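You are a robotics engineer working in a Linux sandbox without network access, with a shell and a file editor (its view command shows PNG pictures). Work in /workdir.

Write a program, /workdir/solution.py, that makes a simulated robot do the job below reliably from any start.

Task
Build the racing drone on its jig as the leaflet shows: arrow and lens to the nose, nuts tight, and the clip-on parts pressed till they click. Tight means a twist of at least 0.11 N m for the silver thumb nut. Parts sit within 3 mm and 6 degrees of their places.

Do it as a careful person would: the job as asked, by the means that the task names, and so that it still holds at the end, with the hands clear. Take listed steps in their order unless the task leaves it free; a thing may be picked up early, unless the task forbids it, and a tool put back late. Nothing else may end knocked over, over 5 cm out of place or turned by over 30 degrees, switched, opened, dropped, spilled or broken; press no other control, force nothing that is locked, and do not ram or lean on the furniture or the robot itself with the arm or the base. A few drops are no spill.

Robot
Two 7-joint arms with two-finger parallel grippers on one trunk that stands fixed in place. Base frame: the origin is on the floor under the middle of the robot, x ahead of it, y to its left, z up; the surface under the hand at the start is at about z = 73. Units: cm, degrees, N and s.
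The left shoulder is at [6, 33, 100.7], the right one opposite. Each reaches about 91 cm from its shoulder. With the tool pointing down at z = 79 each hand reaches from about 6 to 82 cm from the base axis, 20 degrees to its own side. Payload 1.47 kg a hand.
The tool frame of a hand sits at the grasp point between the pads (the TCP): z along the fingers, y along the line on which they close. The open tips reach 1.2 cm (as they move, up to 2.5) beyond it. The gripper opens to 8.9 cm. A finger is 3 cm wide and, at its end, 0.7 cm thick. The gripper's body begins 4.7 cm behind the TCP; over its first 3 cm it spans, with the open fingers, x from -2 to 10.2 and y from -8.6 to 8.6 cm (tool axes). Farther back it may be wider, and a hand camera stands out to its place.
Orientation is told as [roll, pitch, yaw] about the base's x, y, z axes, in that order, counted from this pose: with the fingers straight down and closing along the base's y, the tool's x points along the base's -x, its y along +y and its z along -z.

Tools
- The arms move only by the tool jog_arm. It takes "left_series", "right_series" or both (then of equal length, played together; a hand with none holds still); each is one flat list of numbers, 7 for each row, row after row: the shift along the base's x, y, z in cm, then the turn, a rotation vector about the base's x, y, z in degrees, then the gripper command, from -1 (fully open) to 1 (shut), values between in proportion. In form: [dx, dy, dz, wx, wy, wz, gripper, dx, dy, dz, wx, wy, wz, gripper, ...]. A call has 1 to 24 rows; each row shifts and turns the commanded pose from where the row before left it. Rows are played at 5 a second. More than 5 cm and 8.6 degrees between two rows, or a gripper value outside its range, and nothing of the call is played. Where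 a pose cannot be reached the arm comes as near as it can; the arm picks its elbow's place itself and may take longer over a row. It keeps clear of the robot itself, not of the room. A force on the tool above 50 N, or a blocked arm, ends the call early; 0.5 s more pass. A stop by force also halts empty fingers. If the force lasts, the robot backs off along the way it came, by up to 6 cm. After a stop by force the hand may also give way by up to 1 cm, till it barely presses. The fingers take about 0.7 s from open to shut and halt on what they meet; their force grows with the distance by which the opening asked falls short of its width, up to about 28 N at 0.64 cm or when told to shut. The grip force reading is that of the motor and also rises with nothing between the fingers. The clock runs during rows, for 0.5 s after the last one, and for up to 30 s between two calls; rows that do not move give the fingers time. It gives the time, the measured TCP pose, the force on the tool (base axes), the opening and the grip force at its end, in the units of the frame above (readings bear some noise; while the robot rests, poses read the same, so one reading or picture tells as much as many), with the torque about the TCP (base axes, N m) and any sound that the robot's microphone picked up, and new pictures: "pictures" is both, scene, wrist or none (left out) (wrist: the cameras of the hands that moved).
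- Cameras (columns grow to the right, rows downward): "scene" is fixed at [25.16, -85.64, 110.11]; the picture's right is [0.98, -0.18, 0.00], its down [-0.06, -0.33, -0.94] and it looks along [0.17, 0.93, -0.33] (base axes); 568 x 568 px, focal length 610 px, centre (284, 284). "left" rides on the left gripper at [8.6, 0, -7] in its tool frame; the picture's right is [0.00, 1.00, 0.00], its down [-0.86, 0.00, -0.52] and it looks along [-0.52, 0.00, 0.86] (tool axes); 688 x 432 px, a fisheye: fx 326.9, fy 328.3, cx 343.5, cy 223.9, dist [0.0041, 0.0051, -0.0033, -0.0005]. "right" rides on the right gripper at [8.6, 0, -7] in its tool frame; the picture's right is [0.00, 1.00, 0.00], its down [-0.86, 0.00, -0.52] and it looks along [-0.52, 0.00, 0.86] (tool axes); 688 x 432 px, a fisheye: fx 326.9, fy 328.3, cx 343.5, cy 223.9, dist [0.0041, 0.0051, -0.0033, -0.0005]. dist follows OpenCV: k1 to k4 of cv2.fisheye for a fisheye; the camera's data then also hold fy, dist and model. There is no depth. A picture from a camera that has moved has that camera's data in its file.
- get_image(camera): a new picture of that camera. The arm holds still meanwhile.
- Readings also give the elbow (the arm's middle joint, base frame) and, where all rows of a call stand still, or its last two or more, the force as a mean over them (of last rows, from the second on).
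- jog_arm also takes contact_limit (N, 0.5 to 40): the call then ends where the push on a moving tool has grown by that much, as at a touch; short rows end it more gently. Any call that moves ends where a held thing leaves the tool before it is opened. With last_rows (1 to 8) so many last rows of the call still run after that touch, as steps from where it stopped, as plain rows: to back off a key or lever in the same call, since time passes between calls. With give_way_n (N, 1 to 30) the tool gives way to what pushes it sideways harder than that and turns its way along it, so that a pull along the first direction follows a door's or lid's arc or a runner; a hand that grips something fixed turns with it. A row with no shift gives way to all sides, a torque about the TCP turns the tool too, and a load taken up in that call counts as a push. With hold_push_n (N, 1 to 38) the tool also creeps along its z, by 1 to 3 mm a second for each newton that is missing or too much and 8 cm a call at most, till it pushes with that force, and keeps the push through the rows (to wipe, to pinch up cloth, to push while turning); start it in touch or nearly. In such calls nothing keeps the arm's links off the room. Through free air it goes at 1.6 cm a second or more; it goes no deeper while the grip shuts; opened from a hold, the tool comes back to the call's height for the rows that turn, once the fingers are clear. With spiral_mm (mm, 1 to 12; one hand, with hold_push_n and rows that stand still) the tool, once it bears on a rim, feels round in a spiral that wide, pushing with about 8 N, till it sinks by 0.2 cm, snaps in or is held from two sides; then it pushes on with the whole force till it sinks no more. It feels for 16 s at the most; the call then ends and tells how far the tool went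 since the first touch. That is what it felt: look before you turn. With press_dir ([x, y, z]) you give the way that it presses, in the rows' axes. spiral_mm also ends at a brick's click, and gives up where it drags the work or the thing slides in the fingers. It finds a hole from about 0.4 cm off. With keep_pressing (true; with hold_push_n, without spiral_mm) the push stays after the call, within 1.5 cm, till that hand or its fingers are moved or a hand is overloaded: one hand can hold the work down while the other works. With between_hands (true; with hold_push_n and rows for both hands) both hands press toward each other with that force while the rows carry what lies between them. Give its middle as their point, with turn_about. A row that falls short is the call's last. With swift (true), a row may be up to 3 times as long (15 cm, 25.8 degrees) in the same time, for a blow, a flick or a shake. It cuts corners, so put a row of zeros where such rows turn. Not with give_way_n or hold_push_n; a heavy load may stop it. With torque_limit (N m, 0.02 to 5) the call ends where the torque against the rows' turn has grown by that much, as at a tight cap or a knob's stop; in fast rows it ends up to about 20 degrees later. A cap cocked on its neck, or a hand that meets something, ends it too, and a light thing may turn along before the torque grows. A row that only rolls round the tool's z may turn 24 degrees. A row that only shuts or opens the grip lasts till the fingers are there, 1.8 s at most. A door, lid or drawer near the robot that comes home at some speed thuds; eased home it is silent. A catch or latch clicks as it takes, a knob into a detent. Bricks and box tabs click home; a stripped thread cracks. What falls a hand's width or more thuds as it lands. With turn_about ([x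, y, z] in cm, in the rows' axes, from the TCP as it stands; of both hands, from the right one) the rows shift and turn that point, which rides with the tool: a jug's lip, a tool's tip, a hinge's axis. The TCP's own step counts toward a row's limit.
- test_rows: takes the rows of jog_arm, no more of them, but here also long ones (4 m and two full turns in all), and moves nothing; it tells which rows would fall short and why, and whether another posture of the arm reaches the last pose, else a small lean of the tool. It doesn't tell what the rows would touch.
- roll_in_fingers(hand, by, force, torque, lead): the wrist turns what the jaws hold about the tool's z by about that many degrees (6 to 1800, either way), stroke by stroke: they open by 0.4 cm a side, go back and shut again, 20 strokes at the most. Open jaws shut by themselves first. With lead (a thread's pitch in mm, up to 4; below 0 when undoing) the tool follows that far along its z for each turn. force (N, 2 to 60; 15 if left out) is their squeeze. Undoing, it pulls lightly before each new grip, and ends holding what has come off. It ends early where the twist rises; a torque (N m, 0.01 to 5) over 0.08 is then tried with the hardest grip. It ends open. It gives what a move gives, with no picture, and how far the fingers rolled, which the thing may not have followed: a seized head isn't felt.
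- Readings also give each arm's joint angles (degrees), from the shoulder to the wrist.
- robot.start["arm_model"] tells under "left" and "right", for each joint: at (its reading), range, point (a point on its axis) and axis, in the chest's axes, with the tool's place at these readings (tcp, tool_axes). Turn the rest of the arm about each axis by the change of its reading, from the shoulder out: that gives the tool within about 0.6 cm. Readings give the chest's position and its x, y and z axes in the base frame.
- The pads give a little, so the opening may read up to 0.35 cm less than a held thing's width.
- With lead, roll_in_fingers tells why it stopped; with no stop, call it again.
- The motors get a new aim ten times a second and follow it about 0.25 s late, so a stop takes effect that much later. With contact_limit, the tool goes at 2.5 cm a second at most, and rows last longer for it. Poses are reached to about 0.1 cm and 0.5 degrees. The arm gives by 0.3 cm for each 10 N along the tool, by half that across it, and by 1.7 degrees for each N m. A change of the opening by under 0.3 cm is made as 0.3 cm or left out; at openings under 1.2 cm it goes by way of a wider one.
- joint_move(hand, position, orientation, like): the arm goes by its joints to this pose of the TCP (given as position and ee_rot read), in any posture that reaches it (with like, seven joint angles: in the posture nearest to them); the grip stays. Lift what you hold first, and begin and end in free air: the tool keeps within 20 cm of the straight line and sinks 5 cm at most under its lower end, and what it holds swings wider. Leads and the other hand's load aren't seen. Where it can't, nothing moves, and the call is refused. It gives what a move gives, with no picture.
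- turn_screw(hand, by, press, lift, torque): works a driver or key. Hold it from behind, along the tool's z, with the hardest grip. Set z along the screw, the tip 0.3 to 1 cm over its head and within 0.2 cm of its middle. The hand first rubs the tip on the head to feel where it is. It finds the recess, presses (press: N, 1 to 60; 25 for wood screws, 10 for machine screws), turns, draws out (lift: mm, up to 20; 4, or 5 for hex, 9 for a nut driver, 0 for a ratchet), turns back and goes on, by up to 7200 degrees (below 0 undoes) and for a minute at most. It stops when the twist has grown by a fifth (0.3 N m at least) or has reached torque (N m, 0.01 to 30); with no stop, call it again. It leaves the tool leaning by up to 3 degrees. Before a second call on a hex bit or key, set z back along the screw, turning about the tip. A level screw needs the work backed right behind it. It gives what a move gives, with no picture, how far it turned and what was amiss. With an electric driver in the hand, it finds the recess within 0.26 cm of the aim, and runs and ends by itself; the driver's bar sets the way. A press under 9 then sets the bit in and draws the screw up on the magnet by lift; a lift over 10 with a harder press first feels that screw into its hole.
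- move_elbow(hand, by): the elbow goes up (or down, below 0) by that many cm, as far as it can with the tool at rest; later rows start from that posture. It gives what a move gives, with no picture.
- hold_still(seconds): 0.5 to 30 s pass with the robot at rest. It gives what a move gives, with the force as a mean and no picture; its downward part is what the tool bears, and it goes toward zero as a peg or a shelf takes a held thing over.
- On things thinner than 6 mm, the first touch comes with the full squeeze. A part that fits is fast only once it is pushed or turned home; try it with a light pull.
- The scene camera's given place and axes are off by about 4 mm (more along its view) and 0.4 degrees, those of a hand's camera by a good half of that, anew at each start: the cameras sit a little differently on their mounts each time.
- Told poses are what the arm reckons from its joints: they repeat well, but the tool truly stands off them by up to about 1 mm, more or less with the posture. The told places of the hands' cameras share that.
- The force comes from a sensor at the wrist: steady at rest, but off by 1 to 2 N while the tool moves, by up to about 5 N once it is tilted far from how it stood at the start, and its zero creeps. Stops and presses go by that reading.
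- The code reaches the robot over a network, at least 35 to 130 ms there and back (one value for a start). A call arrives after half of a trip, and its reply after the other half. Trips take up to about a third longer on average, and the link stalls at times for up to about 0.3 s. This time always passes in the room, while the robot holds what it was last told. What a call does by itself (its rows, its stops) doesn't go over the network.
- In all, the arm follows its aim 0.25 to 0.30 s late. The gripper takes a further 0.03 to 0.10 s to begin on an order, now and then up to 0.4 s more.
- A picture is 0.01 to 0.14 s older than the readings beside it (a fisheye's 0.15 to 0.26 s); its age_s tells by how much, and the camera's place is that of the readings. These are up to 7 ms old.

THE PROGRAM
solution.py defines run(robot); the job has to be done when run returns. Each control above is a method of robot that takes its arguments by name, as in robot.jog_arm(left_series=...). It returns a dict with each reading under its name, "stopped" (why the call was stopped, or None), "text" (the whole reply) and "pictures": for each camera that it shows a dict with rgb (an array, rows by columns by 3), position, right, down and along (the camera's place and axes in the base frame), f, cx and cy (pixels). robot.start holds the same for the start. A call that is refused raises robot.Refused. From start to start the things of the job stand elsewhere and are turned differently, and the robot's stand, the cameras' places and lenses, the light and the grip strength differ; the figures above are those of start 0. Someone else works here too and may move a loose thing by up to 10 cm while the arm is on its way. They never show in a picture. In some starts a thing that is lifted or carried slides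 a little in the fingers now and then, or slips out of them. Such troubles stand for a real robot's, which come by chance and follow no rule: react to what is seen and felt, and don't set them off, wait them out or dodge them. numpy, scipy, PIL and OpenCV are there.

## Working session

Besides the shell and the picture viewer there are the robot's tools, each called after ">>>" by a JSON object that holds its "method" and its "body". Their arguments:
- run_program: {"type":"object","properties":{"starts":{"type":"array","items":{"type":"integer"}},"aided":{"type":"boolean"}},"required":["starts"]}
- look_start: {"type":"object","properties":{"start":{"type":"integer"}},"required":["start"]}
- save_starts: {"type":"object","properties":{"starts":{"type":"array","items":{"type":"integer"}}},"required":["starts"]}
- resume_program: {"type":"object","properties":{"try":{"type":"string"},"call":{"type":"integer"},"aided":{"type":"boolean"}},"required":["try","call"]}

Start 0 reads:
clock: 0.0
left_position: [44.45, 29.52, 99.38]
left_ee_rot: [0.1, 0.0, -0.1]
left_force: [0.0, 0.0, 0.0]
left_moment: [0.0, 0.0, 0.0]
left_finger_gap: 8.88
left_gripper_force: 0.1
left_joint angles: [74.6, -35.8, -56.9, 128.1, -30.5, 75.6, -148.3]
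left_elbow: [6.3, 48.49, 126.1]
right_position: [43.82, -14.82, 106.12]
right_ee_rot: [0.0, 0.0, 0.0]
right_force: [0.0, 0.0, 0.0]
right_moment: [0.0, 0.0, 0.0]
right_finger_gap: 8.88
right_gripper_force: 0.0
right_joint angles: [86.6, -20.5, -51.5, 113.3, -16.2, 80.2, -140.2]
right_elbow: [9.69, -40.4, 129.31]
chest position: [-0.01, 0.0, 100.71]
chest axes: [[1.0, 0.0004, 0.0], [-0.0004, 1.0, 0.0], [0.0, 0.0, 1.0]]
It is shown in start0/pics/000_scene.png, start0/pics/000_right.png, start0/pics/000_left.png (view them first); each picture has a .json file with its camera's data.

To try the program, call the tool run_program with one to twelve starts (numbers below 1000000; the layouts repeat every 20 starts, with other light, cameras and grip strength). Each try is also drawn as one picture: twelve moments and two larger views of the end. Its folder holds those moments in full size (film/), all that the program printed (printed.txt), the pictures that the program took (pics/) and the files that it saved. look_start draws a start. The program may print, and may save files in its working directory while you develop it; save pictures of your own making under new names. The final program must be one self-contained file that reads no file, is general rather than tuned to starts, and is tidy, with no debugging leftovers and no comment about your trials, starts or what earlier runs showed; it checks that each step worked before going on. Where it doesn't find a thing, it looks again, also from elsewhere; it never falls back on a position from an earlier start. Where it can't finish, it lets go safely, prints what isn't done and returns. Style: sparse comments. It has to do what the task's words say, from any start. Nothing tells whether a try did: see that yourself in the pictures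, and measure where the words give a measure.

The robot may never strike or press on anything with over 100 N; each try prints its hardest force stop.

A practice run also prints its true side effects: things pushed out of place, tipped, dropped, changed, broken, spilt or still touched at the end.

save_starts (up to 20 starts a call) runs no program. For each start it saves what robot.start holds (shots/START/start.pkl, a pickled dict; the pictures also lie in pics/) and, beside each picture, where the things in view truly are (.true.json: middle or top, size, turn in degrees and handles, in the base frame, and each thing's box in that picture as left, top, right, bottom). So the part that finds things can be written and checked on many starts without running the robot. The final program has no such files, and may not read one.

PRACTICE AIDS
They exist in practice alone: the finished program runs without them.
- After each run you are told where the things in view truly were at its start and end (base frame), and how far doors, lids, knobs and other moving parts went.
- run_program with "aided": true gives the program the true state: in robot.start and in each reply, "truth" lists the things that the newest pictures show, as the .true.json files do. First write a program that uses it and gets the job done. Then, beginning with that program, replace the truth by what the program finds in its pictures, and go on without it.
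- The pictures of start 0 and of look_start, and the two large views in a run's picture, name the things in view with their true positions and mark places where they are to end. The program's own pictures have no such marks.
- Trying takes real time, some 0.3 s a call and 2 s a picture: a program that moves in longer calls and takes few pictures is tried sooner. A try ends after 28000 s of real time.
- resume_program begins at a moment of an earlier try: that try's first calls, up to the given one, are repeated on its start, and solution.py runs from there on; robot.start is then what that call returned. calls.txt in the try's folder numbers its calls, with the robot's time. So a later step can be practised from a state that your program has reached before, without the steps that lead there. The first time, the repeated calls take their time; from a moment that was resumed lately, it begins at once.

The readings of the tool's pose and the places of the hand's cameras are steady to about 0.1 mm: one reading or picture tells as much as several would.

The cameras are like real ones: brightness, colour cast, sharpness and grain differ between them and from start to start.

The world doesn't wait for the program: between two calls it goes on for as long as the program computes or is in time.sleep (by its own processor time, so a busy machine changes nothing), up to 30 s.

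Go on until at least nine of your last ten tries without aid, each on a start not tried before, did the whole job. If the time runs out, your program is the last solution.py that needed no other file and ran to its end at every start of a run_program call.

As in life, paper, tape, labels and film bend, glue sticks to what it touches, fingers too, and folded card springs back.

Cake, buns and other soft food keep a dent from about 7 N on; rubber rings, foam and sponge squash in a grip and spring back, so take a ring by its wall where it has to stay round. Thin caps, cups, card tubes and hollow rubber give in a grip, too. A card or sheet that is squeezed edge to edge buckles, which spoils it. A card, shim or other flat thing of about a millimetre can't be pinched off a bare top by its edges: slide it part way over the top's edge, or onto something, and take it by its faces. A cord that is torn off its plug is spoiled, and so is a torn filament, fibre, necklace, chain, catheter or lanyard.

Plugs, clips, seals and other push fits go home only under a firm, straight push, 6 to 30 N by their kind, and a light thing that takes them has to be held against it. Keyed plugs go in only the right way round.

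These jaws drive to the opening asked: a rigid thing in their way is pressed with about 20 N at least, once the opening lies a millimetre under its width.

```bash
cd /workdir; ls -laR . | head -50; cat start0/pics/*.json; nproc; free -g; python3 --version; pip list 2>/dev/null | head -50
```

```text
.:
total 16
drwxr-xr-x  4 agent agent 4096 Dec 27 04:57 .
drwxr-xr-x 22 root  root  4096 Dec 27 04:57 ..
drwxr-xr-x  2 agent agent 4096 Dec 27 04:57 pics
drwxr-xr-x  3 agent agent 4096 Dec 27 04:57 start0

./pics:
total 8
drwxr-xr-x 2 agent agent 4096 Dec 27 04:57 .
drwxr-xr-x 4 agent agent 4096 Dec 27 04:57 ..

./start0:
total 12
drwxr-xr-x 3 agent agent 4096 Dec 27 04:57 .
drwxr-xr-x 4 agent agent 4096 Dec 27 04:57 ..
drwxr-xr-x 2 agent agent 4096 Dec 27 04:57 pics

./start0/pics:
total 1380
drwxr-xr-x 2 agent agent   4096 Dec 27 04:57 .
drwxr-xr-x 3 agent agent   4096 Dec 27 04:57 ..
-rw-r--r-- 1 agent agent    270 Jan  1  1970 000_left.json
-rw-r--r-- 1 agent agent 464883 Jan  1  1970 000_left.png
-rw-r--r-- 1 agent agent    272 Jan  1  1970 000_right.json
-rw-r--r-- 1 agent agent 434517 Jan  1  1970 000_right.png
-rw-r--r-- 1 agent agent    197 Jan  1  1970 000_scene.json
-rw-r--r-- 1 agent agent 486073 Jan  1  1970 000_scene.png
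{"position": [35.87, 29.62, 106.39], "right": [0.0007, 1.0, 0.0006], "down": [0.8558, -0.0009, 0.5173], "along": [0.5172, 0.0002, -0.8558], "f": 326.9, "cx": 343.5, "cy": 223.9, "fy": 328.3, "dist": [0.0041, 0.0051, -0.0033, -0.0005], "model": "fisheye", "age_s": 0.198}{"position": [35.15, -14.85, 113.19], "right": [-0.0001, 1.0, -0.0016], "down": [0.8558, 0.001, 0.5173], "along": [0.5173, -0.0012, -0.8558], "f": 326.9, "cx": 343.5, "cy": 223.9, "fy": 328.3, "dist": [0.0041, 0.0051, -0.0033, -0.0005], "model": "fisheye", "age_s": 0.189}{"position": [25.16, -85.64, 110.11], "right": [0.9845, -0.1751, 0.0], "down": [-0.0579, -0.3257, -0.9437], "along": [0.1653, 0.9291, -0.3308], "f": 610.2, "cx": 284.0, "cy": 284.0, "age_s": 0.036}2
               total        used        free      shared  buff/cache   available
Mem:               3           0           3           0           0           3
Swap:              0           0           0
Python 3.13.15
```

View /workdir/start0/pics/000_scene.png

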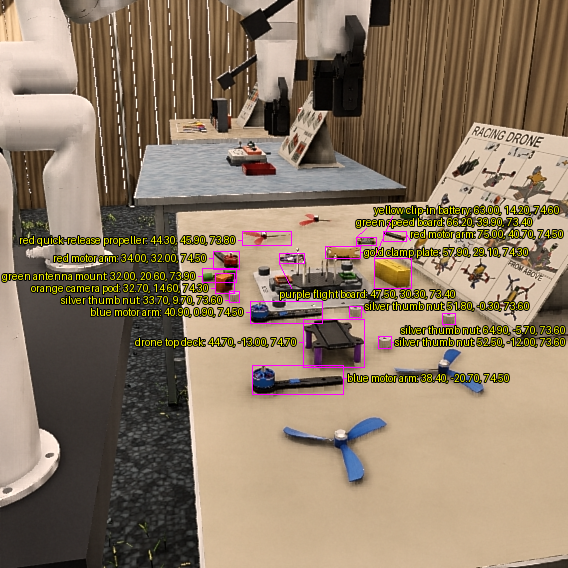

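View /workdir/start0/pics/000_right.png

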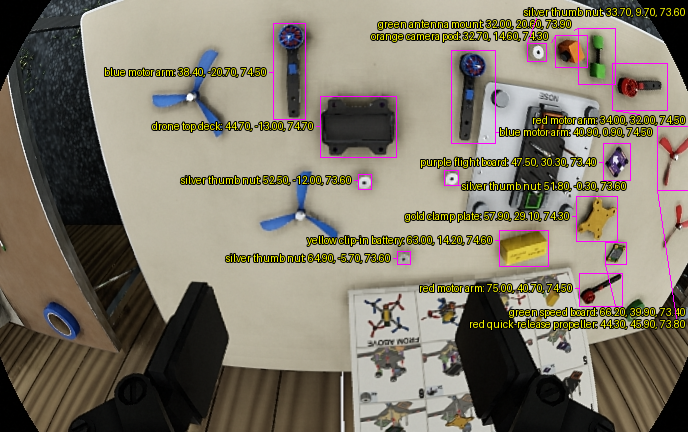

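View /workdir/start0/pics/000_left.png

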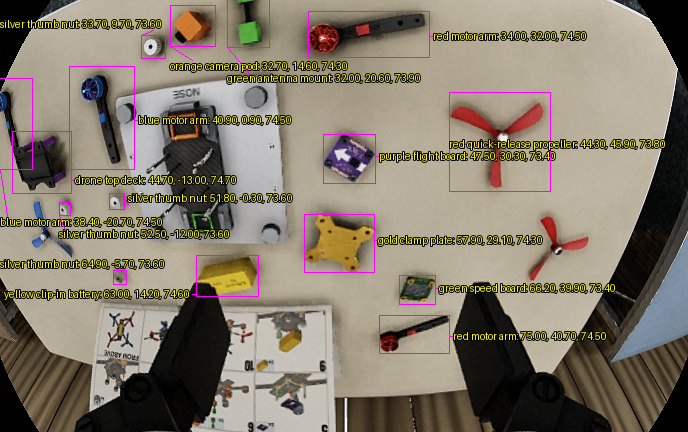

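>>> {"method": "save_starts", "body": {"starts": [0,1,2,3,4,5,6,7,8,9,10,11,12,13,14,15,16,17,18,19]}}

```text
shots/0: start.pkl, pics/000_scene.true.json, pics/000_right.true.json, pics/000_left.true.json
shots/1: start.pkl, pics/000_scene.true.json, pics/000_right.true.json, pics/000_left.true.json
shots/2: start.pkl, pics/000_scene.true.json, pics/000_right.true.json, pics/000_left.true.json
shots/3: start.pkl, pics/000_scene.true.json, pics/000_right.true.json, pics/000_left.true.json
shots/4: start.pkl, pics/000_scene.true.json, pics/000_right.true.json, pics/000_left.true.json
shots/5: start.pkl, pics/000_scene.true.json, pics/000_right.true.json, pics/000_left.true.json
shots/6: start.pkl, pics/000_scene.true.json, pics/000_right.true.json, pics/000_left.true.json
shots/7: start.pkl, pics/000_scene.true.json, pics/000_right.true.json, pics/000_left.true.json
shots/8: start.pkl, pics/000_scene.true.json, pics/000_right.true.json, pics/000_left.true.json
shots/9: start.pkl, pics/000_scene.true.json, pics/000_right.true.json, pics/000_left.true.json
shots/10: start.pkl, pics/000_scene.true.json, pics/000_right.true.json, pics/000_left.true.json
shots/11: start.pkl, pics/000_scene.true.json, pics/000_right.true.json, pics/000_left.true.json
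shots/12: start.pkl, pics/000_scene.true.json, pics/000_right.true.json, pics/000_left.true.json
shots/13: start.pkl, pics/000_scene.true.json, pics/000_right.true.json, pics/000_left.true.json
shots/14: start.pkl, pics/000_scene.true.json, pics/000_right.true.json, pics/000_left.true.json
shots/15: start.pkl, pics/000_scene.true.json, pics/000_right.true.json, pics/000_left.true.json
shots/16: start.pkl, pics/000_scene.true.json, pics/000_right.true.json, pics/000_left.true.json
shots/17: start.pkl, pics/000_scene.true.json, pics/000_right.true.json, pics/000_left.true.json
shots/18: start.pkl, pics/000_scene.true.json, pics/000_right.true.json, pics/000_left.true.json
shots/19: start.pkl, pics/000_scene.true.json, pics/000_right.true.json, pics/000_left.true.json
```

>>> {"method": "look_start", "body": {"start": 1}}

```text
clock: 0.0
left_position: [37.45, 27.17, 107.7]
left_ee_rot: [-0.1, 0.0, 0.1]
left_force: [0.0, 0.0, 0.0]
left_moment: [0.0, 0.0, 0.0]
left_finger_gap: 8.88
left_gripper_force: 0.1
left_joint angles: [80.1, -51.1, -42.9, 124.9, -32.1, 96.2, -134.1]
left_elbow: [6.01, 53.69, 122.11]
right_position: [39.07, -55.61, 108.62]
right_ee_rot: [0.0, 0.0, 0.0]
right_force: [0.0, 0.0, 0.0]
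right_moment: [0.0, 0.0, 0.0]
right_finger_gap: 8.88
right_gripper_force: 0.0
right_joint angles: [-52.3, -15.7, 15.3, 112.9, 4.1, 82.2, 141.9]
right_elbow: [5.22, -29.69, 130.31]
chest position: [0.0, 0.0, 100.7]
chest axes: [[1.0, 0.0, 0.0], [0.0, 1.0, 0.0], [0.0, 0.0, 1.0]]
pictures: runs/002_start1/pics/000_scene.png, runs/002_start1/pics/000_right.png, runs/002_start1/pics/000_left.png
```

```bash
cd /workdir; cat shots/0/pics/000_scene.true.json; echo; cat shots/0/pics/000_left.true.json; echo; ls shots/0/pics; python3 -c "
import pickle
s=pickle.load(open('shots/0/start.pkl','rb'))
for k,v in s.items():
    if k=='pictures':
        for c,p in v.items(): print(c,{a:(b if a!='rgb' else b.shape) for a,b in p.items()})
    else: print(k,':',v)
"; python3 -c "import numpy, scipy, cv2, PIL; print(numpy.__version__, scipy.__version__, cv2.__version__, PIL.__version__)"; python3 -c "import torch" ; python3 -c "import sklearn"; python3 -c "import matplotlib"; which gcc g++ cc
```

```text
{"time_s": 0.0, "things": [{"name": "red motor arm", "centre": [34.0, 32.0, 74.5], "size": [11.3, 2.8, 3.1], "yaw": -77.0, "tilt": 0, "foot_top_z": [73.0, 76.1], "box": [213, 251, 239, 269]}, {"name": "blue motor arm", "centre": [38.4, -20.7, 74.5], "size": [11.3, 2.8, 3.1], "yaw": 179.0, "tilt": 0, "foot_top_z": [73.0, 76.1], "box": [252, 365, 343, 394]}, {"name": "red motor arm", "centre": [75.0, 40.7, 74.5], "size": [11.3, 2.8, 3.1], "yaw": -65.0, "tilt": 0, "foot_top_z": [73.0, 76.1], "box": [383, 231, 406, 241]}, {"name": "blue motor arm", "centre": [40.9, 0.9, 74.5], "size": [11.3, 2.8, 3.1], "yaw": -178.0, "tilt": 0, "foot_top_z": [73.0, 76.1], "box": [250, 301, 322, 323]}, {"name": "gold clamp plate", "centre": [57.9, 29.1, 74.3], "size": [6.8, 6.8, 0.3], "yaw": -107.0, "tilt":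 0, "foot_top_z": [74.2, 74.5], "box": [325, 246, 360, 258]}, {"name": "green speed board", "centre": [66.2, 39.9, 73.4], "size": [4.1, 4.1, 0.8], "yaw": 169.0, "tilt": 0, "foot_top_z": [73.0, 73.8], "box": [356, 237, 376, 245]}, {"name": "purple flight board", "centre": [47.5, 30.3, 73.4], "size": [4.1, 4.1, 0.8], "yaw": -33.0, "tilt": 0, "foot_top_z": [73.0, 73.8], "box": [279, 253, 304, 263]}, {"name": "drone top deck", "centre": [44.7, -13.0, 74.7], "size": [6.8, 8.4, 3.5], "yaw": -179.0, "tilt": 0, "foot_top_z": [73.0, 76.5], "box": [303, 319, 364, 367]}, {"name": "orange camera pod", "centre": [32.7, 14.6, 74.3], "size": [2.6, 3.0, 2.7], "yaw": 37.0, "tilt": 0, "foot_top_z": [73.0, 75.7], "box": [215, 273, 234, 293]}, {"name": "green antenna mount", "centre": [32.0, 20.6, 73.9], "size": [1.8, 1.8, 6.0], "yaw": -174.0, "tilt": 92, "foot_top_z": [72.8, 74.9], "box": [202, 268, 236, 282]}, {"name": "silver thumb nut", "centre": [33.7, 9.7, 73.6], "size": [1.8, 1.8, 1.3], "yaw": -15.0, "tilt": 0, "foot_top_z": [73.0, 74.3], "box": [229, 291, 239, 302]}, {"name": "silver thumb nut", "centre": [51.8, -0.3, 73.6], "size": [1.8, 1.8, 1.3], "yaw": 22.0, "tilt": 0, "foot_top_z": [73.0, 74.3], "box": [349, 306, 361, 317]}, {"name": "silver thumb nut", "centre": [52.5, -12.0, 73.6], "size": [1.8, 1.8, 1.3], "yaw": 124.0, "tilt": 0, "foot_top_z": [73.0, 74.3], "box": [378, 336, 391, 348]}, {"name": "silver thumb nut", "centre": [64.9, -5.7, 73.6], "size": [1.8, 1.8, 1.3], "yaw": 76.0, "tilt": 0, "foot_top_z": [73.0, 74.3], "box": [442, 313, 455, 324]}, {"name": "yellow clip-in battery", "centre": [63.0, 14.2, 74.6], "size": [2.9, 7.4, 3.2], "yaw": -165.0, "tilt": 0, "foot_top_z": [73.0, 76.2], "box": [374, 258, 411, 288]}, {"name": "red quick-release propeller", "centre": [44.3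, 45.9, 73.8], "size": [11.4, 10.6, 1.6], "yaw": -14.0, "tilt": 0, "foot_top_z": [73.0, 74.6], "box": [242, 231, 291, 245]}]}
{"time_s": 0.0, "things": [{"name": "red motor arm", "centre": [34.0, 32.0, 74.5], "size": [11.3, 2.8, 3.1], "yaw": -77.0, "tilt": 0, "foot_top_z": [73.0, 76.1], "box": [308, 11, 429, 57]}, {"name": "blue motor arm", "centre": [38.4, -20.7, 74.5], "size": [11.3, 2.8, 3.1], "yaw": 179.0, "tilt": 0, "foot_top_z": [73.0, 76.1], "box": [-18, 78, 32, 169]}, {"name": "red motor arm", "centre": [75.0, 40.7, 74.5], "size": [11.3, 2.8, 3.1], "yaw": -65.0, "tilt": 0, "foot_top_z": [73.0, 76.1], "box": [379, 315, 449, 353]}, {"name": "blue motor arm", "centre": [40.9, 0.9, 74.5], "size": [11.3, 2.8, 3.1], "yaw": -178.0, "tilt": 0, "foot_top_z": [73.0, 76.1], "box": [69, 66, 134, 169]}, {"name": "gold clamp plate", "centre": [57.9, 29.1, 74.3], "size": [6.8, 6.8, 0.3], "yaw": -107.0, "tilt": 0, "foot_top_z": [74.2, 74.5], "box": [304, 214, 374, 272]}, {"name": "green speed board", "centre": [66.2, 39.9, 73.4], "size": [4.1, 4.1, 0.8], "yaw": 169.0, "tilt": 0, "foot_top_z": [73.0, 73.8], "box": [399, 275, 435, 304]}, {"name": "purple flight board", "centre": [47.5, 30.3, 73.4], "size": [4.1, 4.1, 0.8], "yaw": -33.0, "tilt": 0, "foot_top_z": [73.0, 73.8], "box": [323, 134, 375, 183]}, {"name": "drone top deck", "centre": [44.7, -13.0, 74.7], "size": [6.8, 8.4, 3.5], "yaw": -179.0, "tilt": 0, "foot_top_z": [73.0, 76.5], "box": [12, 131, 71, 193]}, {"name": "orange camera pod", "centre": [32.7, 14.6, 74.3], "size": [2.6, 3.0, 2.7], "yaw": 37.0, "tilt": 0, "foot_top_z": [73.0, 75.7], "box": [170, 5, 215, 46]}, {"name": "green antenna mount", "centre": [32.0, 20.6, 73.9], "size": [1.8, 1.8, 6.0], "yaw": -174.0, "tilt": 92, "foot_top_z": [72.8, 74.9], "box": [227, -19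, 269, 47]}, {"name": "silver thumb nut", "centre": [33.7, 9.7, 73.6], "size": [1.8, 1.8, 1.3], "yaw": -15.0, "tilt": 0, "foot_top_z": [73.0, 74.3], "box": [141, 35, 165, 58]}, {"name": "silver thumb nut", "centre": [51.8, -0.3, 73.6], "size": [1.8, 1.8, 1.3], "yaw": 22.0, "tilt": 0, "foot_top_z": [73.0, 74.3], "box": [109, 193, 124, 209]}, {"name": "silver thumb nut", "centre": [52.5, -12.0, 73.6], "size": [1.8, 1.8, 1.3], "yaw": 124.0, "tilt": 0, "foot_top_z": [73.0, 74.3], "box": [59, 202, 70, 215]}, {"name": "silver thumb nut", "centre": [64.9, -5.7, 73.6], "size": [1.8, 1.8, 1.3], "yaw": 76.0, "tilt": 0, "foot_top_z": [73.0, 74.3], "box": [113, 270, 126, 284]}, {"name": "yellow clip-in battery", "centre": [63.0, 14.2, 74.6], "size": [2.9, 7.4, 3.2], "yaw": -165.0, "tilt": 0, "foot_top_z": [73.0, 76.2], "box": [196, 255, 258, 296]}, {"name": "red quick-release propeller", "centre": [44.3, 45.9, 73.8], "size": [11.4, 10.6, 1.6], "yaw": -14.0, "tilt": 0, "foot_top_z": [73.0, 74.6], "box": [449, 92, 550, 191]}]}
000_left.json
000_left.png
000_left.true.json
000_right.json
000_right.png
000_right.true.json
000_scene.json
000_scene.png
000_scene.true.json
stopped : None
text : clock: 0.0
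left_position: [44.45, 29.52, 99.38]
left_ee_rot: [0.1, 0.0, -0.1]
left_force: [0.0, 0.0, 0.0]
left_moment: [0.0, 0.0, 0.0]
left_finger_gap: 8.88
left_gripper_force: 0.1
left_joint angles: [74.6, -35.8, -56.9, 128.1, -30.5, 75.6, -148.3]
left_elbow: [6.3, 48.49, 126.1]
right_position: [43.82, -14.82, 106.12]
right_ee_rot: [0.0, 0.0, 0.0]
right_force: [0.0, 0.0, 0.0]
right_moment: [0.0, 0.0, 0.0]
right_finger_gap: 8.88
right_gripper_force: 0.0
right_joint angles: [86.6, -20.5, -51.5, 113.3, -16.2, 80.2, -140.2]
right_elbow: [9.69, -40.4, 129.31]
chest position: [-0.01, 0.0, 100.71]
chest axes: [[1.0, 0.0004, 0.0], [-0.0004, 1.0, 0.0], [0.0, 0.0, 1.0]]
clock : 0.0
left_position : [44.45, 29.52, 99.38]
left_ee_rot : [0.1, 0.0, -0.1]
left_force : [0.0, 0.0, 0.0]
left_moment : [0.0, 0.0, 0.0]
left_finger_gap : 8.88
left_gripper_force : 0.1
left_joint angles : [74.6, -35.8, -56.9, 128.1, -30.5, 75.6, -148.3]
left_elbow : [6.3, 48.49, 126.1]
right_position : [43.82, -14.82, 106.12]
right_ee_rot : [0.0, 0.0, 0.0]
right_force : [0.0, 0.0, 0.0]
right_moment : [0.0, 0.0, 0.0]
right_finger_gap : 8.88
right_gripper_force : 0.0
right_joint angles : [86.6, -20.5, -51.5, 113.3, -16.2, 80.2, -140.2]
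right_elbow : [9.69, -40.4, 129.31]
chest position : [-0.01, 0.0, 100.71]
chest axes : [[1.0, 0.0004, 0.0], [-0.0004, 1.0, 0.0], [0.0, 0.0, 1.0]]
scene {'position': array([ 25.16, -85.64, 110.11]), 'right': array([ 0.9845, -0.1751,  0.    ]), 'down': array([-0.0579, -0.3257, -0.9437]), 'along': array([ 0.1653,  0.9291, -0.3308]), 'f': 610.2, 'cx': 284.0, 'cy': 284.0, 'age_s': 0.036, 'rgb': (568, 568, 3)}
right {'position': array([ 35.15, -14.85, 113.19]), 'right': array([-1.0e-04,  1.0e+00, -1.6e-03]), 'down': array([0.8558, 0.001 , 0.5173]), 'along': array([ 0.5173, -0.0012, -0.8558]), 'f': 326.9, 'cx': 343.5, 'cy': 223.9, 'fy': 328.3, 'dist': array([ 0.0041,  0.0051, -0.0033, -0.0005]), 'model': 'fisheye', 'age_s': 0.189, 'rgb': (432, 688, 3)}
left {'position': array([ 35.87,  29.62, 106.39]), 'right': array([7.e-04, 1.e+00, 6.e-04]), 'down': array([ 0.8558, -0.0009,  0.5173]), 'along': array([ 5.172e-01,  2.000e-04, -8.558e-01]), 'f': 326.9, 'cx': 343.5, 'cy': 223.9, 'fy': 328.3, 'dist': array([ 0.0041,  0.0051, -0.0033, -0.0005]), 'model': 'fisheye', 'age_s': 0.198, 'rgb': (432, 688, 3)}
arm_model : {'left': {'at': [74.57, -35.83, -56.87, 128.15, -30.5, 75.58, -148.34], 'range': [[-175.0, 175.0], [-116.0, 118.0], [-175.0, 175.0], [-3.0, 181.0], [-175.0, 175.0], [-95.0, 178.0], [-175.0, 175.0]], 'point': [[6.0, 33.0, 0.0], [6.0, 33.0, 0.0], [1.44, 49.53, 23.76], [6.29, 48.46, 25.44], [37.99, 33.48, 23.37], [37.99, 33.48, 23.37], [44.45, 29.49, 13.67]], 'axis': [[0.0, 0.0, -1.0], [0.964, 0.266, 0.0], [0.1557, -0.5643, -0.8108], [0.3462, 0.7999, -0.4902], [-0.8237, 0.5093, 0.2492], [0.5262, 0.8504, 0.0015], [-0.0006, -0.0014, 1.0]], 'slides': [False, False, False, False, False, False, False], 'tcp': [44.46, 29.51, -1.31], 'tool_axes': [[-1.0, 0.0015, -0.0006], [0.0015,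 1.0, 0.0014], [0.0006, 0.0014, -1.0]]}, 'right': {'at': [86.56, -20.51, -51.47, 113.32, -16.2, 80.18, -140.21], 'range': [[-175.0, 175.0], [-116.0, 118.0], [-175.0, 175.0], [-3.0, 181.0], [-175.0, 175.0], [-95.0, 178.0], [-175.0, 175.0]], 'point': [[6.0, -33.0, 0.0], [6.0, -33.0, 0.0], [5.38, -43.25, 27.44], [9.67, -40.43, 28.59], [37.97, -19.7, 30.09], [37.97, -19.7, 30.09], [43.82, -14.84, 20.39]], 'axis': [[0.0, 0.0, 1.0], [-0.9982, 0.06, 0.0], [-0.021, -0.3497, 0.9366], [-0.5779, 0.7688, 0.274], [0.7576, 0.6302, -0.1703], [-0.6396, 0.7687, -0.001], [0.0008, -0.0006, -1.0]], 'slides': [False, False, False, False, False, False, False], 'tcp': [43.83, -14.85, 5.41], 'tool_axes': [[-1.0, 0.0004, -0.0008], [0.0004, 1.0, -0.0006], [0.0008, -0.0006, -1.0]]}}
2.3.5 1.16.1 4.12.0 12.3.0Traceback (most recent call last):
  File "<string>", line 1, in <module>
    import torch
ModuleNotFoundError: No module named 'torch'
Traceback (most recent call last):
  File "<string>", line 1, in <module>
    import sklearn
ModuleNotFoundError: No module named 'sklearn'
Traceback (most recent call last):
  File "<string>", line 1, in <module>
    import matplotlib
ModuleNotFoundError: No module named 'matplotlib'
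which: no gcc in (/usr/local/sbin:/usr/local/bin:/usr/sbin:/usr/bin:/sbin:/bin)
which: no g++ in (/usr/local/sbin:/usr/local/bin:/usr/sbin:/usr/bin:/sbin:/bin)
which: no cc in (/usr/local/sbin:/usr/local/bin:/usr/sbin:/usr/bin:/sbin:/bin)
```

View /workdir/runs/002_start1/pics/000_scene.png

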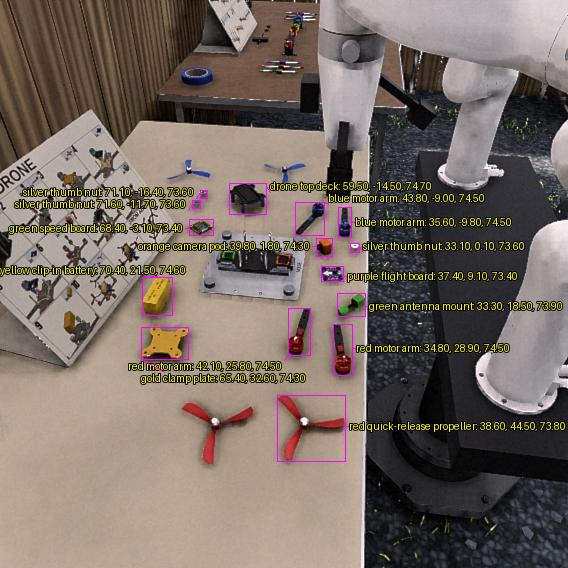

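View /workdir/runs/002_start1/pics/000_left.png

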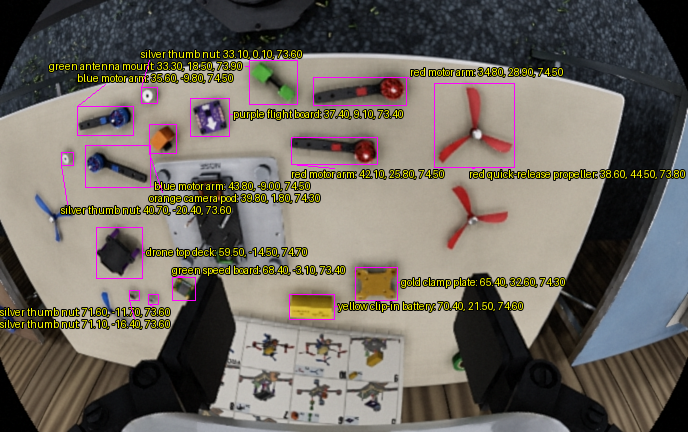

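```bash
cd /workdir; mkdir -p dev view; cat > dev/sheet.py <<'E'
import pickle, numpy as np, cv2, json
for g in range(2):
    rows=[]
    for r in range(3):
        row=[]
        for c in range(4):
            i=g*10+r*4+c
            if r*4+c<10:
                s=pickle.load(open(f'shots/{i}/start.pkl','rb'))
                im=s['pictures']['scene']['rgb'].copy()
                im=cv2.resize(im,(480,480),interpolation=cv2.INTER_AREA)
                cv2.putText(im,str(i),(10,30),0,1,(255,255,0),2)
            else: im=np.zeros((480,480,3),np.uint8)
            row.append(im)
        rows.append(np.hstack(row))
    cv2.imwrite(f'view/sheet{g}.png',np.vstack(rows)[...,::-1])
for i in range(20):
    s=pickle.load(open(f'shots/{i}/start.pkl','rb'))
    names={}
    for c in ['scene','left','right']:
        for t in json.load(open(f'shots/{i}/pics/000_{c}.true.json'))['things']:
            names[(t['name'],tuple(t['centre']))]=t
    p=s['pictures']
    print(i,s['left_position'],s['right_position'],s['chest position'],p['scene']['position'],p['scene']['f'],p['left']['f'],p['left']['rgb'].shape,len(names), min(t['foot_top_z'][0] for t in names.values()))
E
python3 dev/sheet.py
```

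```text
0 [44.45, 29.52, 99.38] [43.82, -14.82, 106.12] [-0.01, 0.0, 100.71] [ 25.16 -85.64 110.11] 610.2 326.9 (432, 688, 3) 16 72.8
1 [37.45, 27.17, 107.7] [39.07, -55.61, 108.62] [0.0, 0.0, 100.7] [ 37.59  88.25 142.  ] 501.3 326.9 (432, 688, 3) 16 72.8
2 [41.04, 21.33, 104.78] [44.15, -13.83, 100.77] [-0.02, 0.0, 100.71] [   6.26 -100.22  107.4 ] 646.9 326.9 (432, 688, 3) 16 72.8
3 [45.36, 9.08, 105.17] [44.98, -28.95, 99.68] [-0.0, 0.0, 100.69] [ 18.67 -95.41 124.9 ] 678.2 326.9 (432, 688, 3) 16 72.8
4 [36.5, 28.44, 108.89] [44.87, -11.57, 105.67] [0.01, -0.02, 100.71] [ -2.93  92.47 129.94] 679.0 326.9 (432, 688, 3) 16 72.8
5 [43.14, 16.79, 106.21] [41.86, -19.76, 106.26] [-0.02, -0.0, 100.7] [ 26.41 -73.93 157.59] 648.4 326.9 (432, 688, 3) 16 72.8
6 [40.18, 22.84, 107.57] [38.26, -8.47, 106.34] [-0.01, 0.0, 100.7] [ 16.33  24.16 191.25] 633.9 326.9 (432, 688, 3) 16 72.8
7 [41.03, 21.44, 108.88] [45.12, -10.32, 102.43] [0.01, 0.0, 100.7] [  5.83 -82.1  110.95] 744.6 326.9 (432, 688, 3) 16 72.8
8 [41.54, 20.42, 103.67] [43.38, -16.21, 105.15] [-0.01, -0.01, 100.7] [ 23.25  81.34 152.69] 587.2 326.9 (432, 688, 3) 16 72.8
9 [44.6, 26.78, 104.52] [43.58, -15.7, 106.35] [0.0, -0.0, 100.71] [ 35.75 -75.57 142.44] 555.4 326.9 (432, 688, 3) 16 72.8
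10 [44.93, 11.15, 100.61] [41.58, -25.88, 107.29] [-0.01, 0.01, 100.71] [ -6.9  -94.21 120.07] 609.7 326.9 (432, 688, 3) 16 72.8
11 [39.02, 3.41, 108.99] [42.23, -30.42, 105.49] [0.02, 0.01, 100.73] [  7.3  107.19 175.7 ] 780.3 326.9 (432, 688, 3) 16 72.8
12 [45.75, 27.56, 103.26] [42.54, -18.41, 105.46] [-0.01, 0.01, 100.68] [-11.41 -40.69 173.38] 604.8 326.9 (432, 688, 3) 16 72.8
13 [42.61, 32.21, 100.5] [45.51, -7.88, 98.31] [0.02, -0.02, 100.69] [  4.99  97.68 194.85] 780.3 326.9 (432, 688, 3) 16 72.8
14 [45.62, 30.26, 100.6] [44.5, -12.9, 99.9] [0.01, -0.0, 100.7] [  9.49  22.04 189.62] 608.8 326.9 (432, 688, 3) 16 72.8
15 [40.86, 21.63, 103.03] [44.9, -11.39, 99.19] [-0.0, 0.01, 100.7] [ 34.97  94.74 151.27] 544.9 326.9 (432, 688, 3) 16 72.8
16 [35.96, 29.07, 108.89] [45.33, -9.64, 99.11] [-0.0, -0.0, 100.7] [ 28.09  96.   143.99] 553.3 326.9 (432, 688, 3) 16 72.8
17 [41.52, 33.59, 101.95] [45.94, -5.64, 99.52] [0.0, -0.0, 100.7] [ -4.1  118.21 164.34] 780.3 326.9 (432, 688, 3) 16 72.8
18 [50.58, 35.47, 98.22] [45.4, -9.11, 98.03] [0.0, -0.0, 100.7] [  9.18 -68.36 204.82] 648.5 326.9 (432, 688, 3) 16 72.8
19 [38.28, 25.94, 108.64] [44.74, -11.86, 100.26] [-0.0, -0.0, 100.71] [  9.94 -76.43 148.13] 658.5 326.9 (432, 688, 3) 16 73.0
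```

View /workdir/view/sheet0.png

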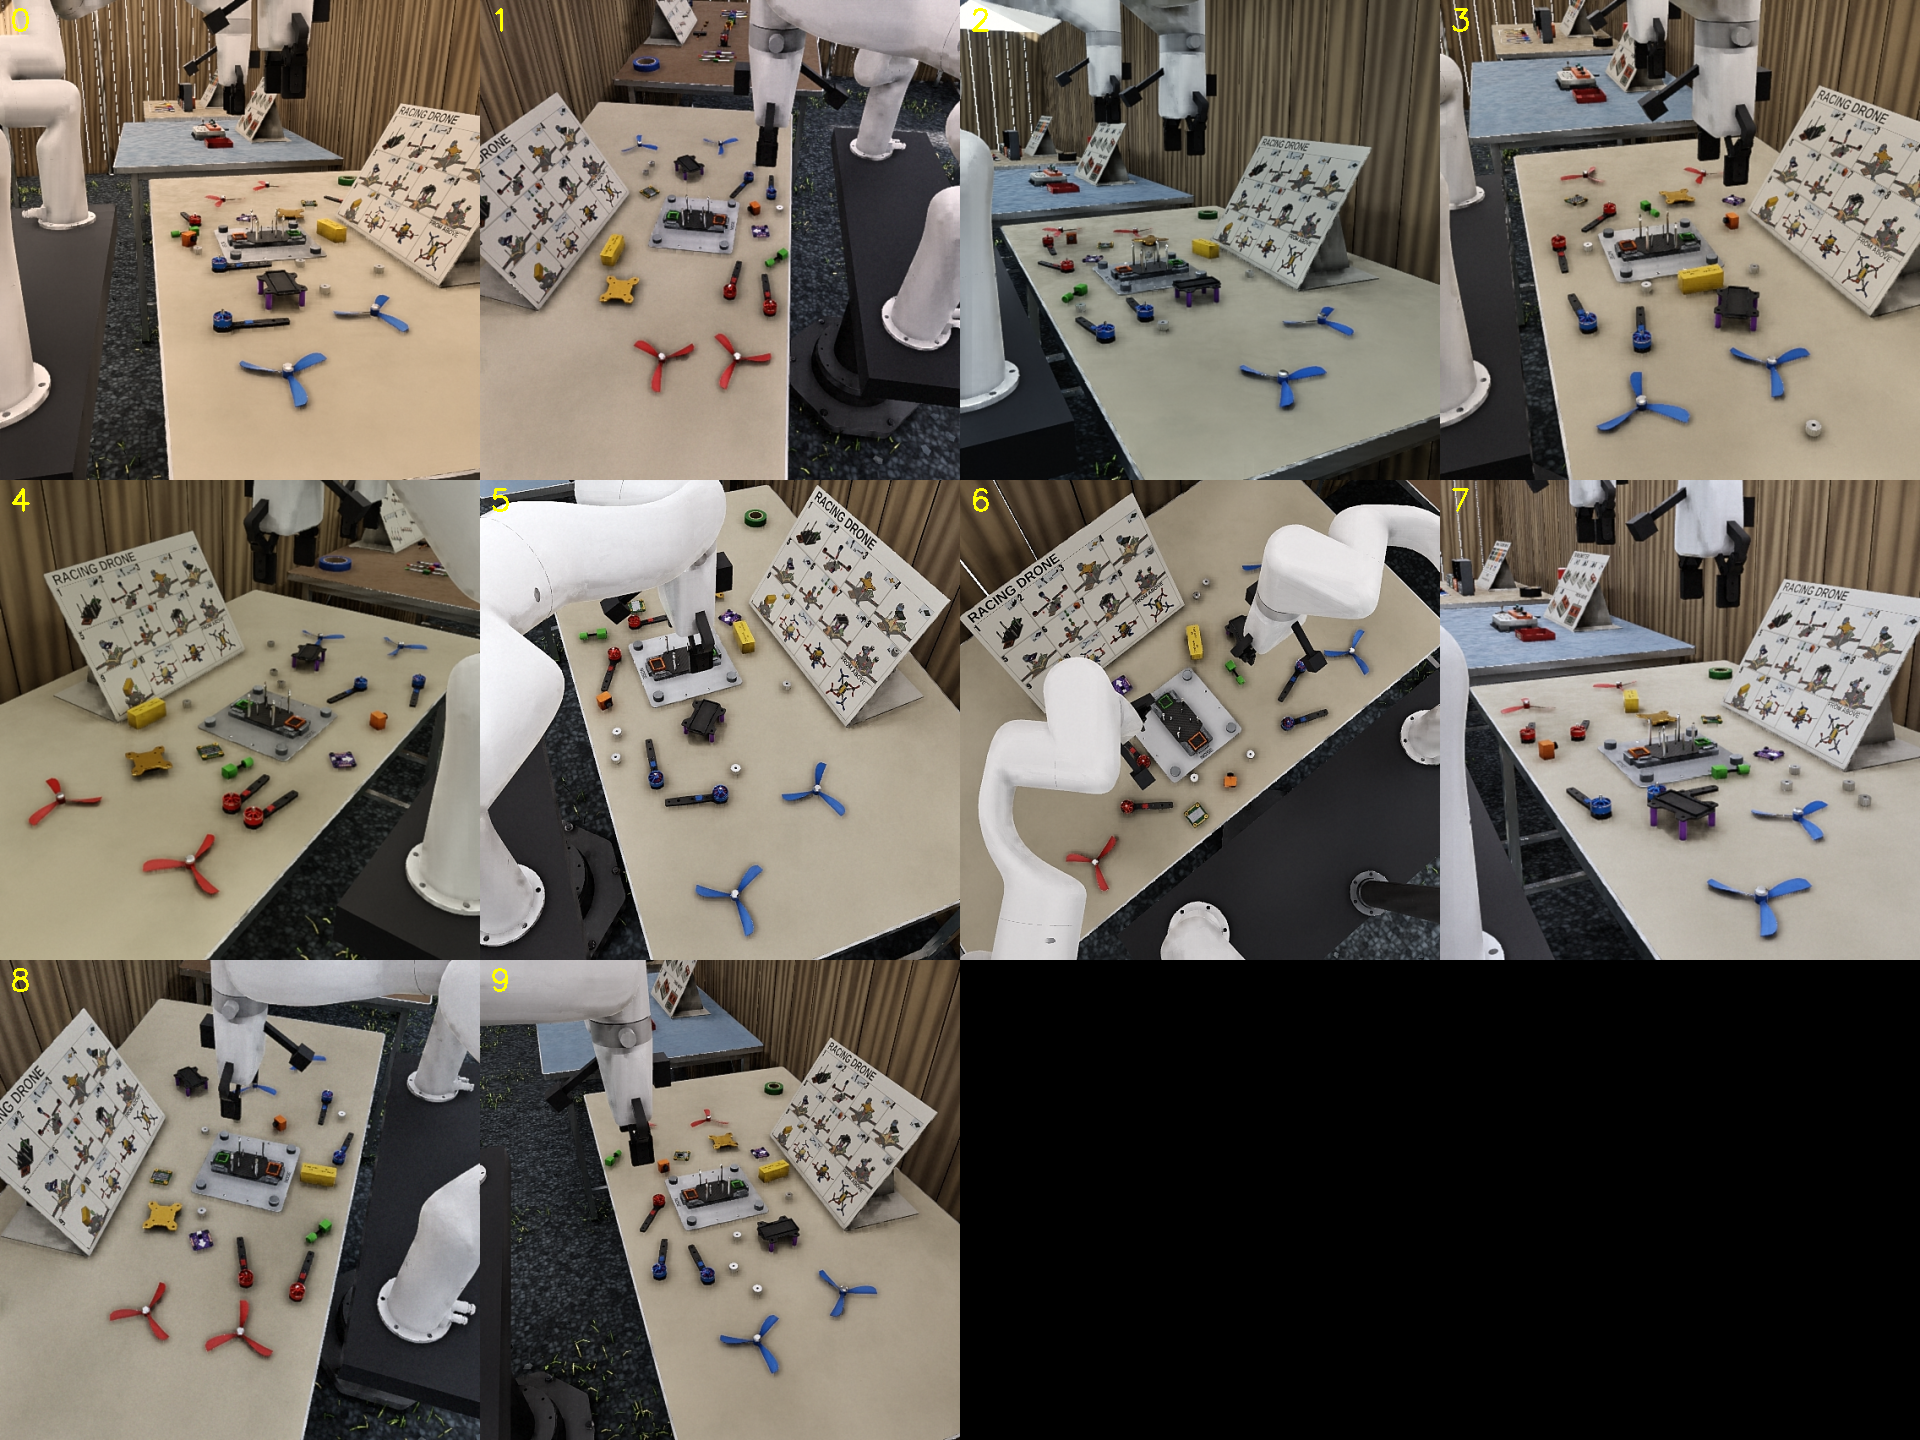

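View /workdir/view/sheet1.png

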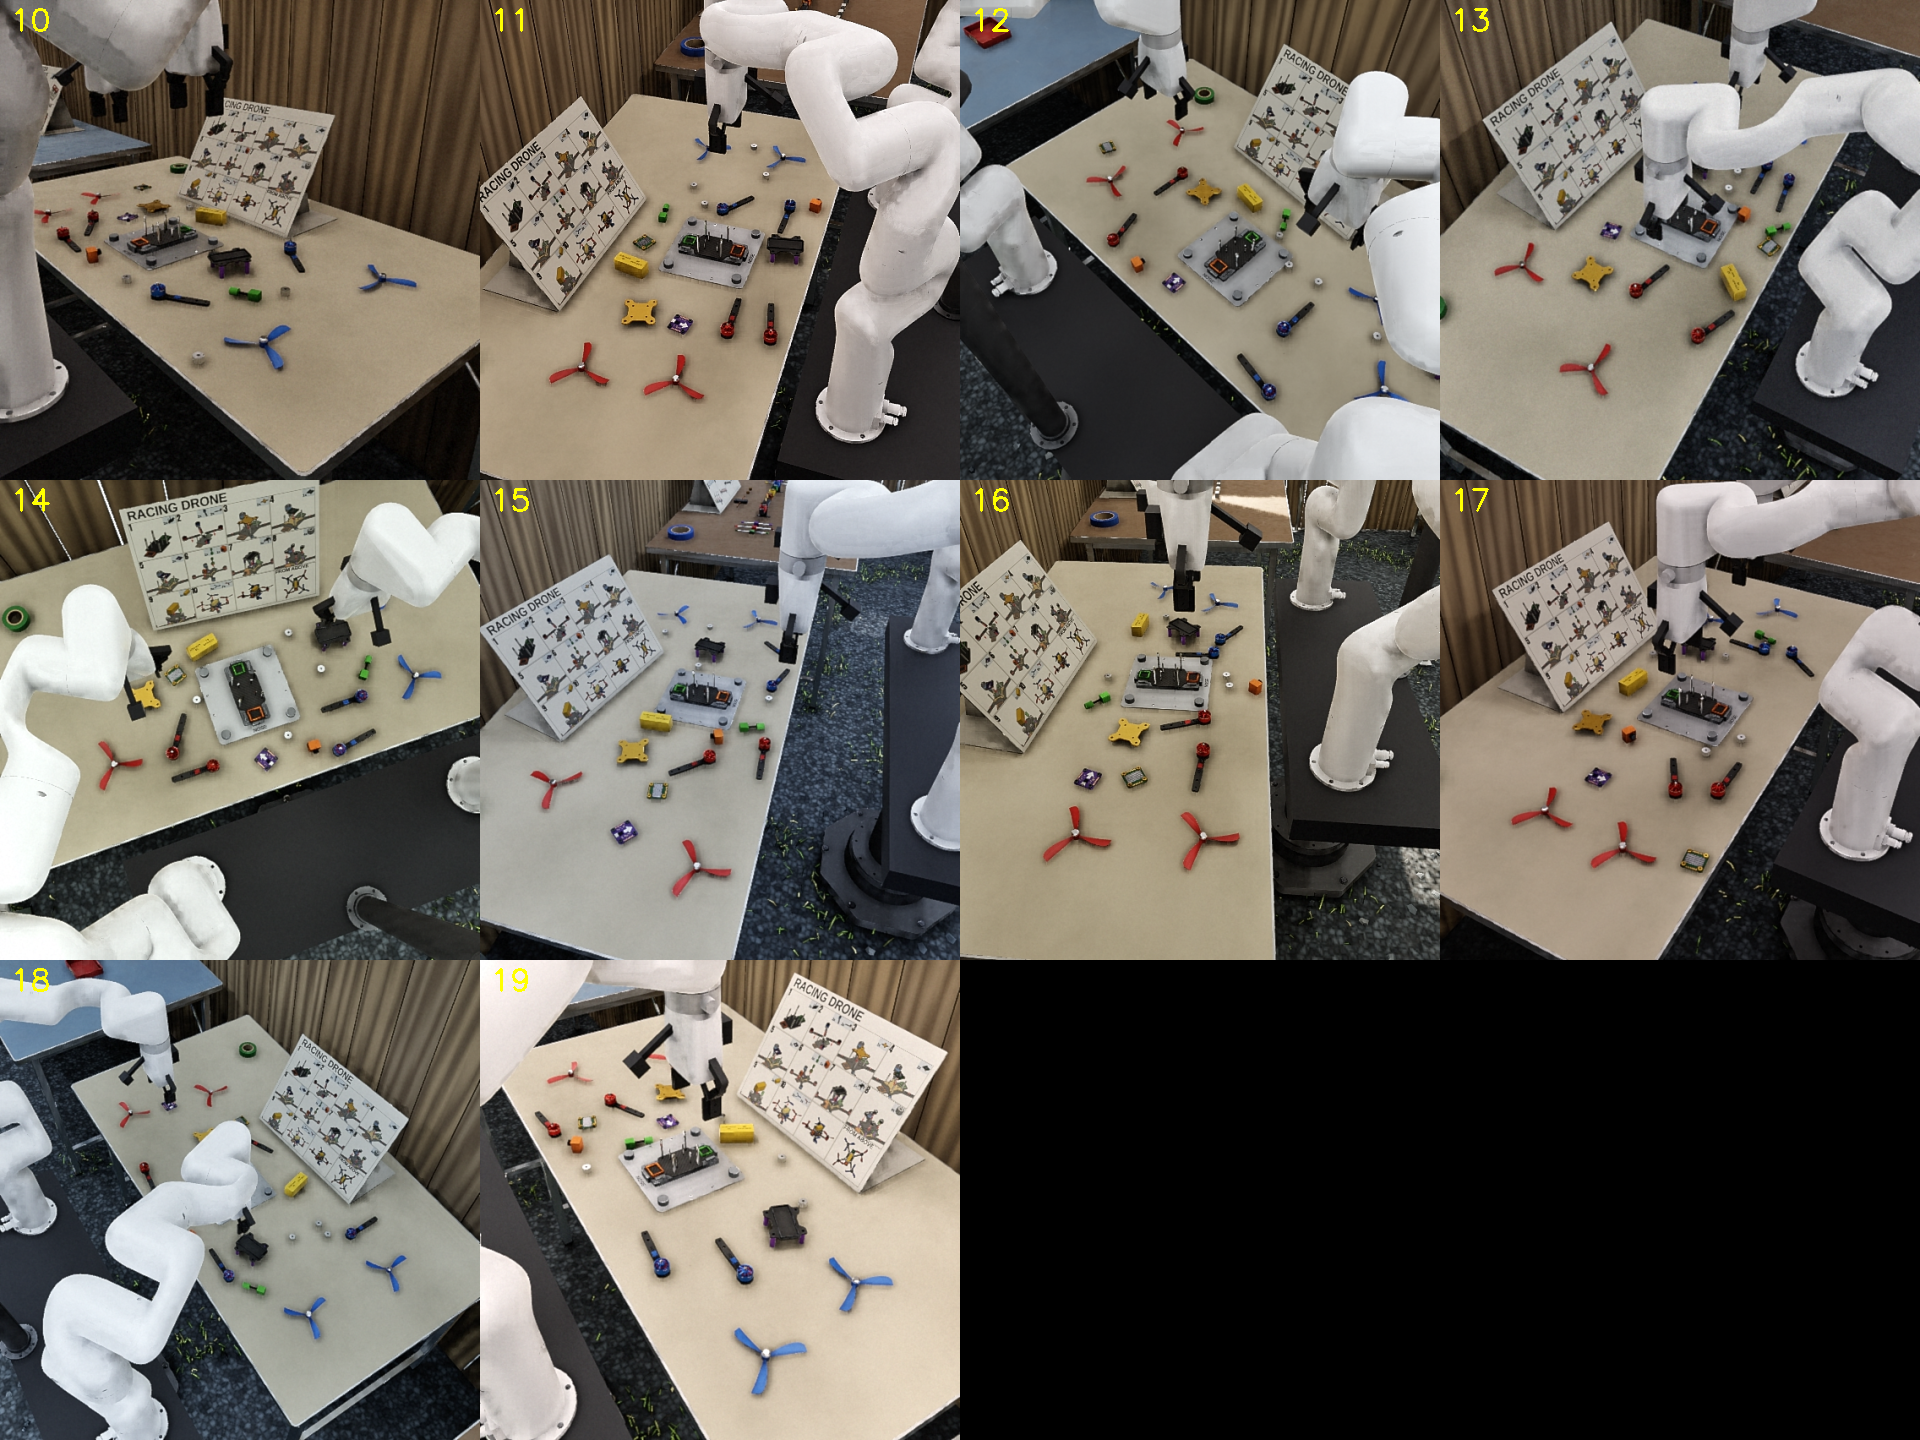

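```bash
cd /workdir; cat > dev/geo.py <<'E'
import numpy as np, cv2, json, pickle
from scipy.spatial.transform import Rotation as Rot
def loadpic(png):
    d=json.load(open(png[:-4]+'.json'))
    for k in ('position','right','down','along','dist'):
        if k in d: d[k]=np.array(d[k],float)
    d['rgb']=cv2.imread(png)[...,::-1].copy()
    return d
def project(p,X):
    X=np.asarray(X,float); d=X-p['position']
    x,y,z=d@p['right'],d@p['down'],d@p['along']
    if p.get('model')=='fisheye':
        r=np.hypot(x,y)+1e-12; t=np.arctan2(r,z); k=p['dist']; t2=t*t
        td=t*(1+t2*(k[0]+t2*(k[1]+t2*(k[2]+t2*k[3]))))
        return np.stack([p['cx']+p['f']*td*x/r,p['cy']+p['fy']*td*y/r],-1)
    return np.stack([p['cx']+p['f']*x/z,p['cy']+p['f']*y/z],-1)
def ray(p,uv):
    uv=np.asarray(uv,float)
    a=(uv[...,0]-p['cx'])/p['f']; b=(uv[...,1]-p['cy'])/p.get('fy',p['f'])
    if p.get('model')=='fisheye':
        td=np.hypot(a,b)+1e-12; t=td.copy(); k=p['dist']
        for _ in range(6):
            t2=t*t; t=td/(1+t2*(k[0]+t2*(k[1]+t2*(k[2]+t2*k[3]))))
        x,y,z=np.sin(t)*a/td,np.sin(t)*b/td,np.cos(t)
    else:
        n=np.sqrt(a*a+b*b+1); x,y,z=a/n,b/n,1/n
    return x[...,None]*p['right']+y[...,None]*p['down']+z[...,None]*p['along']
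def onplane(p,uv,z):
    r=ray(p,uv); t=(z-p['position'][2])/r[...,2]
    return p['position']+t[...,None]*r
def tri(obs):
    A=np.zeros((3,3)); b=np.zeros(3)
    for p,uv in obs:
        r=ray(p,uv); M=np.eye(3)-np.outer(r,r); A+=M; b+=M@p['position']
    X=np.linalg.solve(A,b)
    return X,[float(np.linalg.norm(project(p,X)-uv)) for p,uv in obs]
def ortho(p,o,ex,ey,w,h,s,interp=cv2.INTER_CUBIC):
    u,v=np.meshgrid((np.arange(int(w*s))+.5)/s-w/2,(np.arange(int(h*s))+.5)/s-h/2)
    X=np.asarray(o,float)+u[...,None]*np.asarray(ex,float)+v[...,None]*np.asarray(ey,float)
    uv=project(p,X).astype(np.float32)
    return cv2.remap(p['rgb'],uv[...,0],uv[...,1],interp)
def save(n,im): cv2.imwrite(n,np.ascontiguousarray(im[...,::-1]) if im.ndim==3 else im)
E
cd /workdir; python3 - <<'E'
import sys; sys.path.insert(0,'dev')
from geo import *
s=pickle.load(open('shots/0/start.pkl','rb')); P=s['pictures']
print(onplane(P['right'],[[349,290],[572,268]],73.3))
print(onplane(P['left'],[[100,304],[332,305]],73.3))
print(onplane(P['scene'],[[397,252],[540,335]],73.3))
r=ray(P['scene'],[472,123]); print([P['scene']['position']+r*t for t in (110,120,130,140)])
E
```

```text
[[ 71.94052423 -13.9961911   73.3       ]
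 [ 68.98762149  28.61382914  73.3       ]]
[[ 72.94288483 -15.12304052  73.3       ]
 [ 69.30994257  27.98023871  73.3       ]]
[[ 71.04333372  33.9263879   73.3       ]
 [ 76.68945822 -11.20500017  73.3       ]]
[array([ 74.48517897,  12.32676059, 101.77117807]), array([ 78.96928615,  21.23282974, 101.01310335]), array([ 83.45339333,  30.13889888, 100.25502863]), array([87.93750051, 39.04496803, 99.4969539 ])]
```

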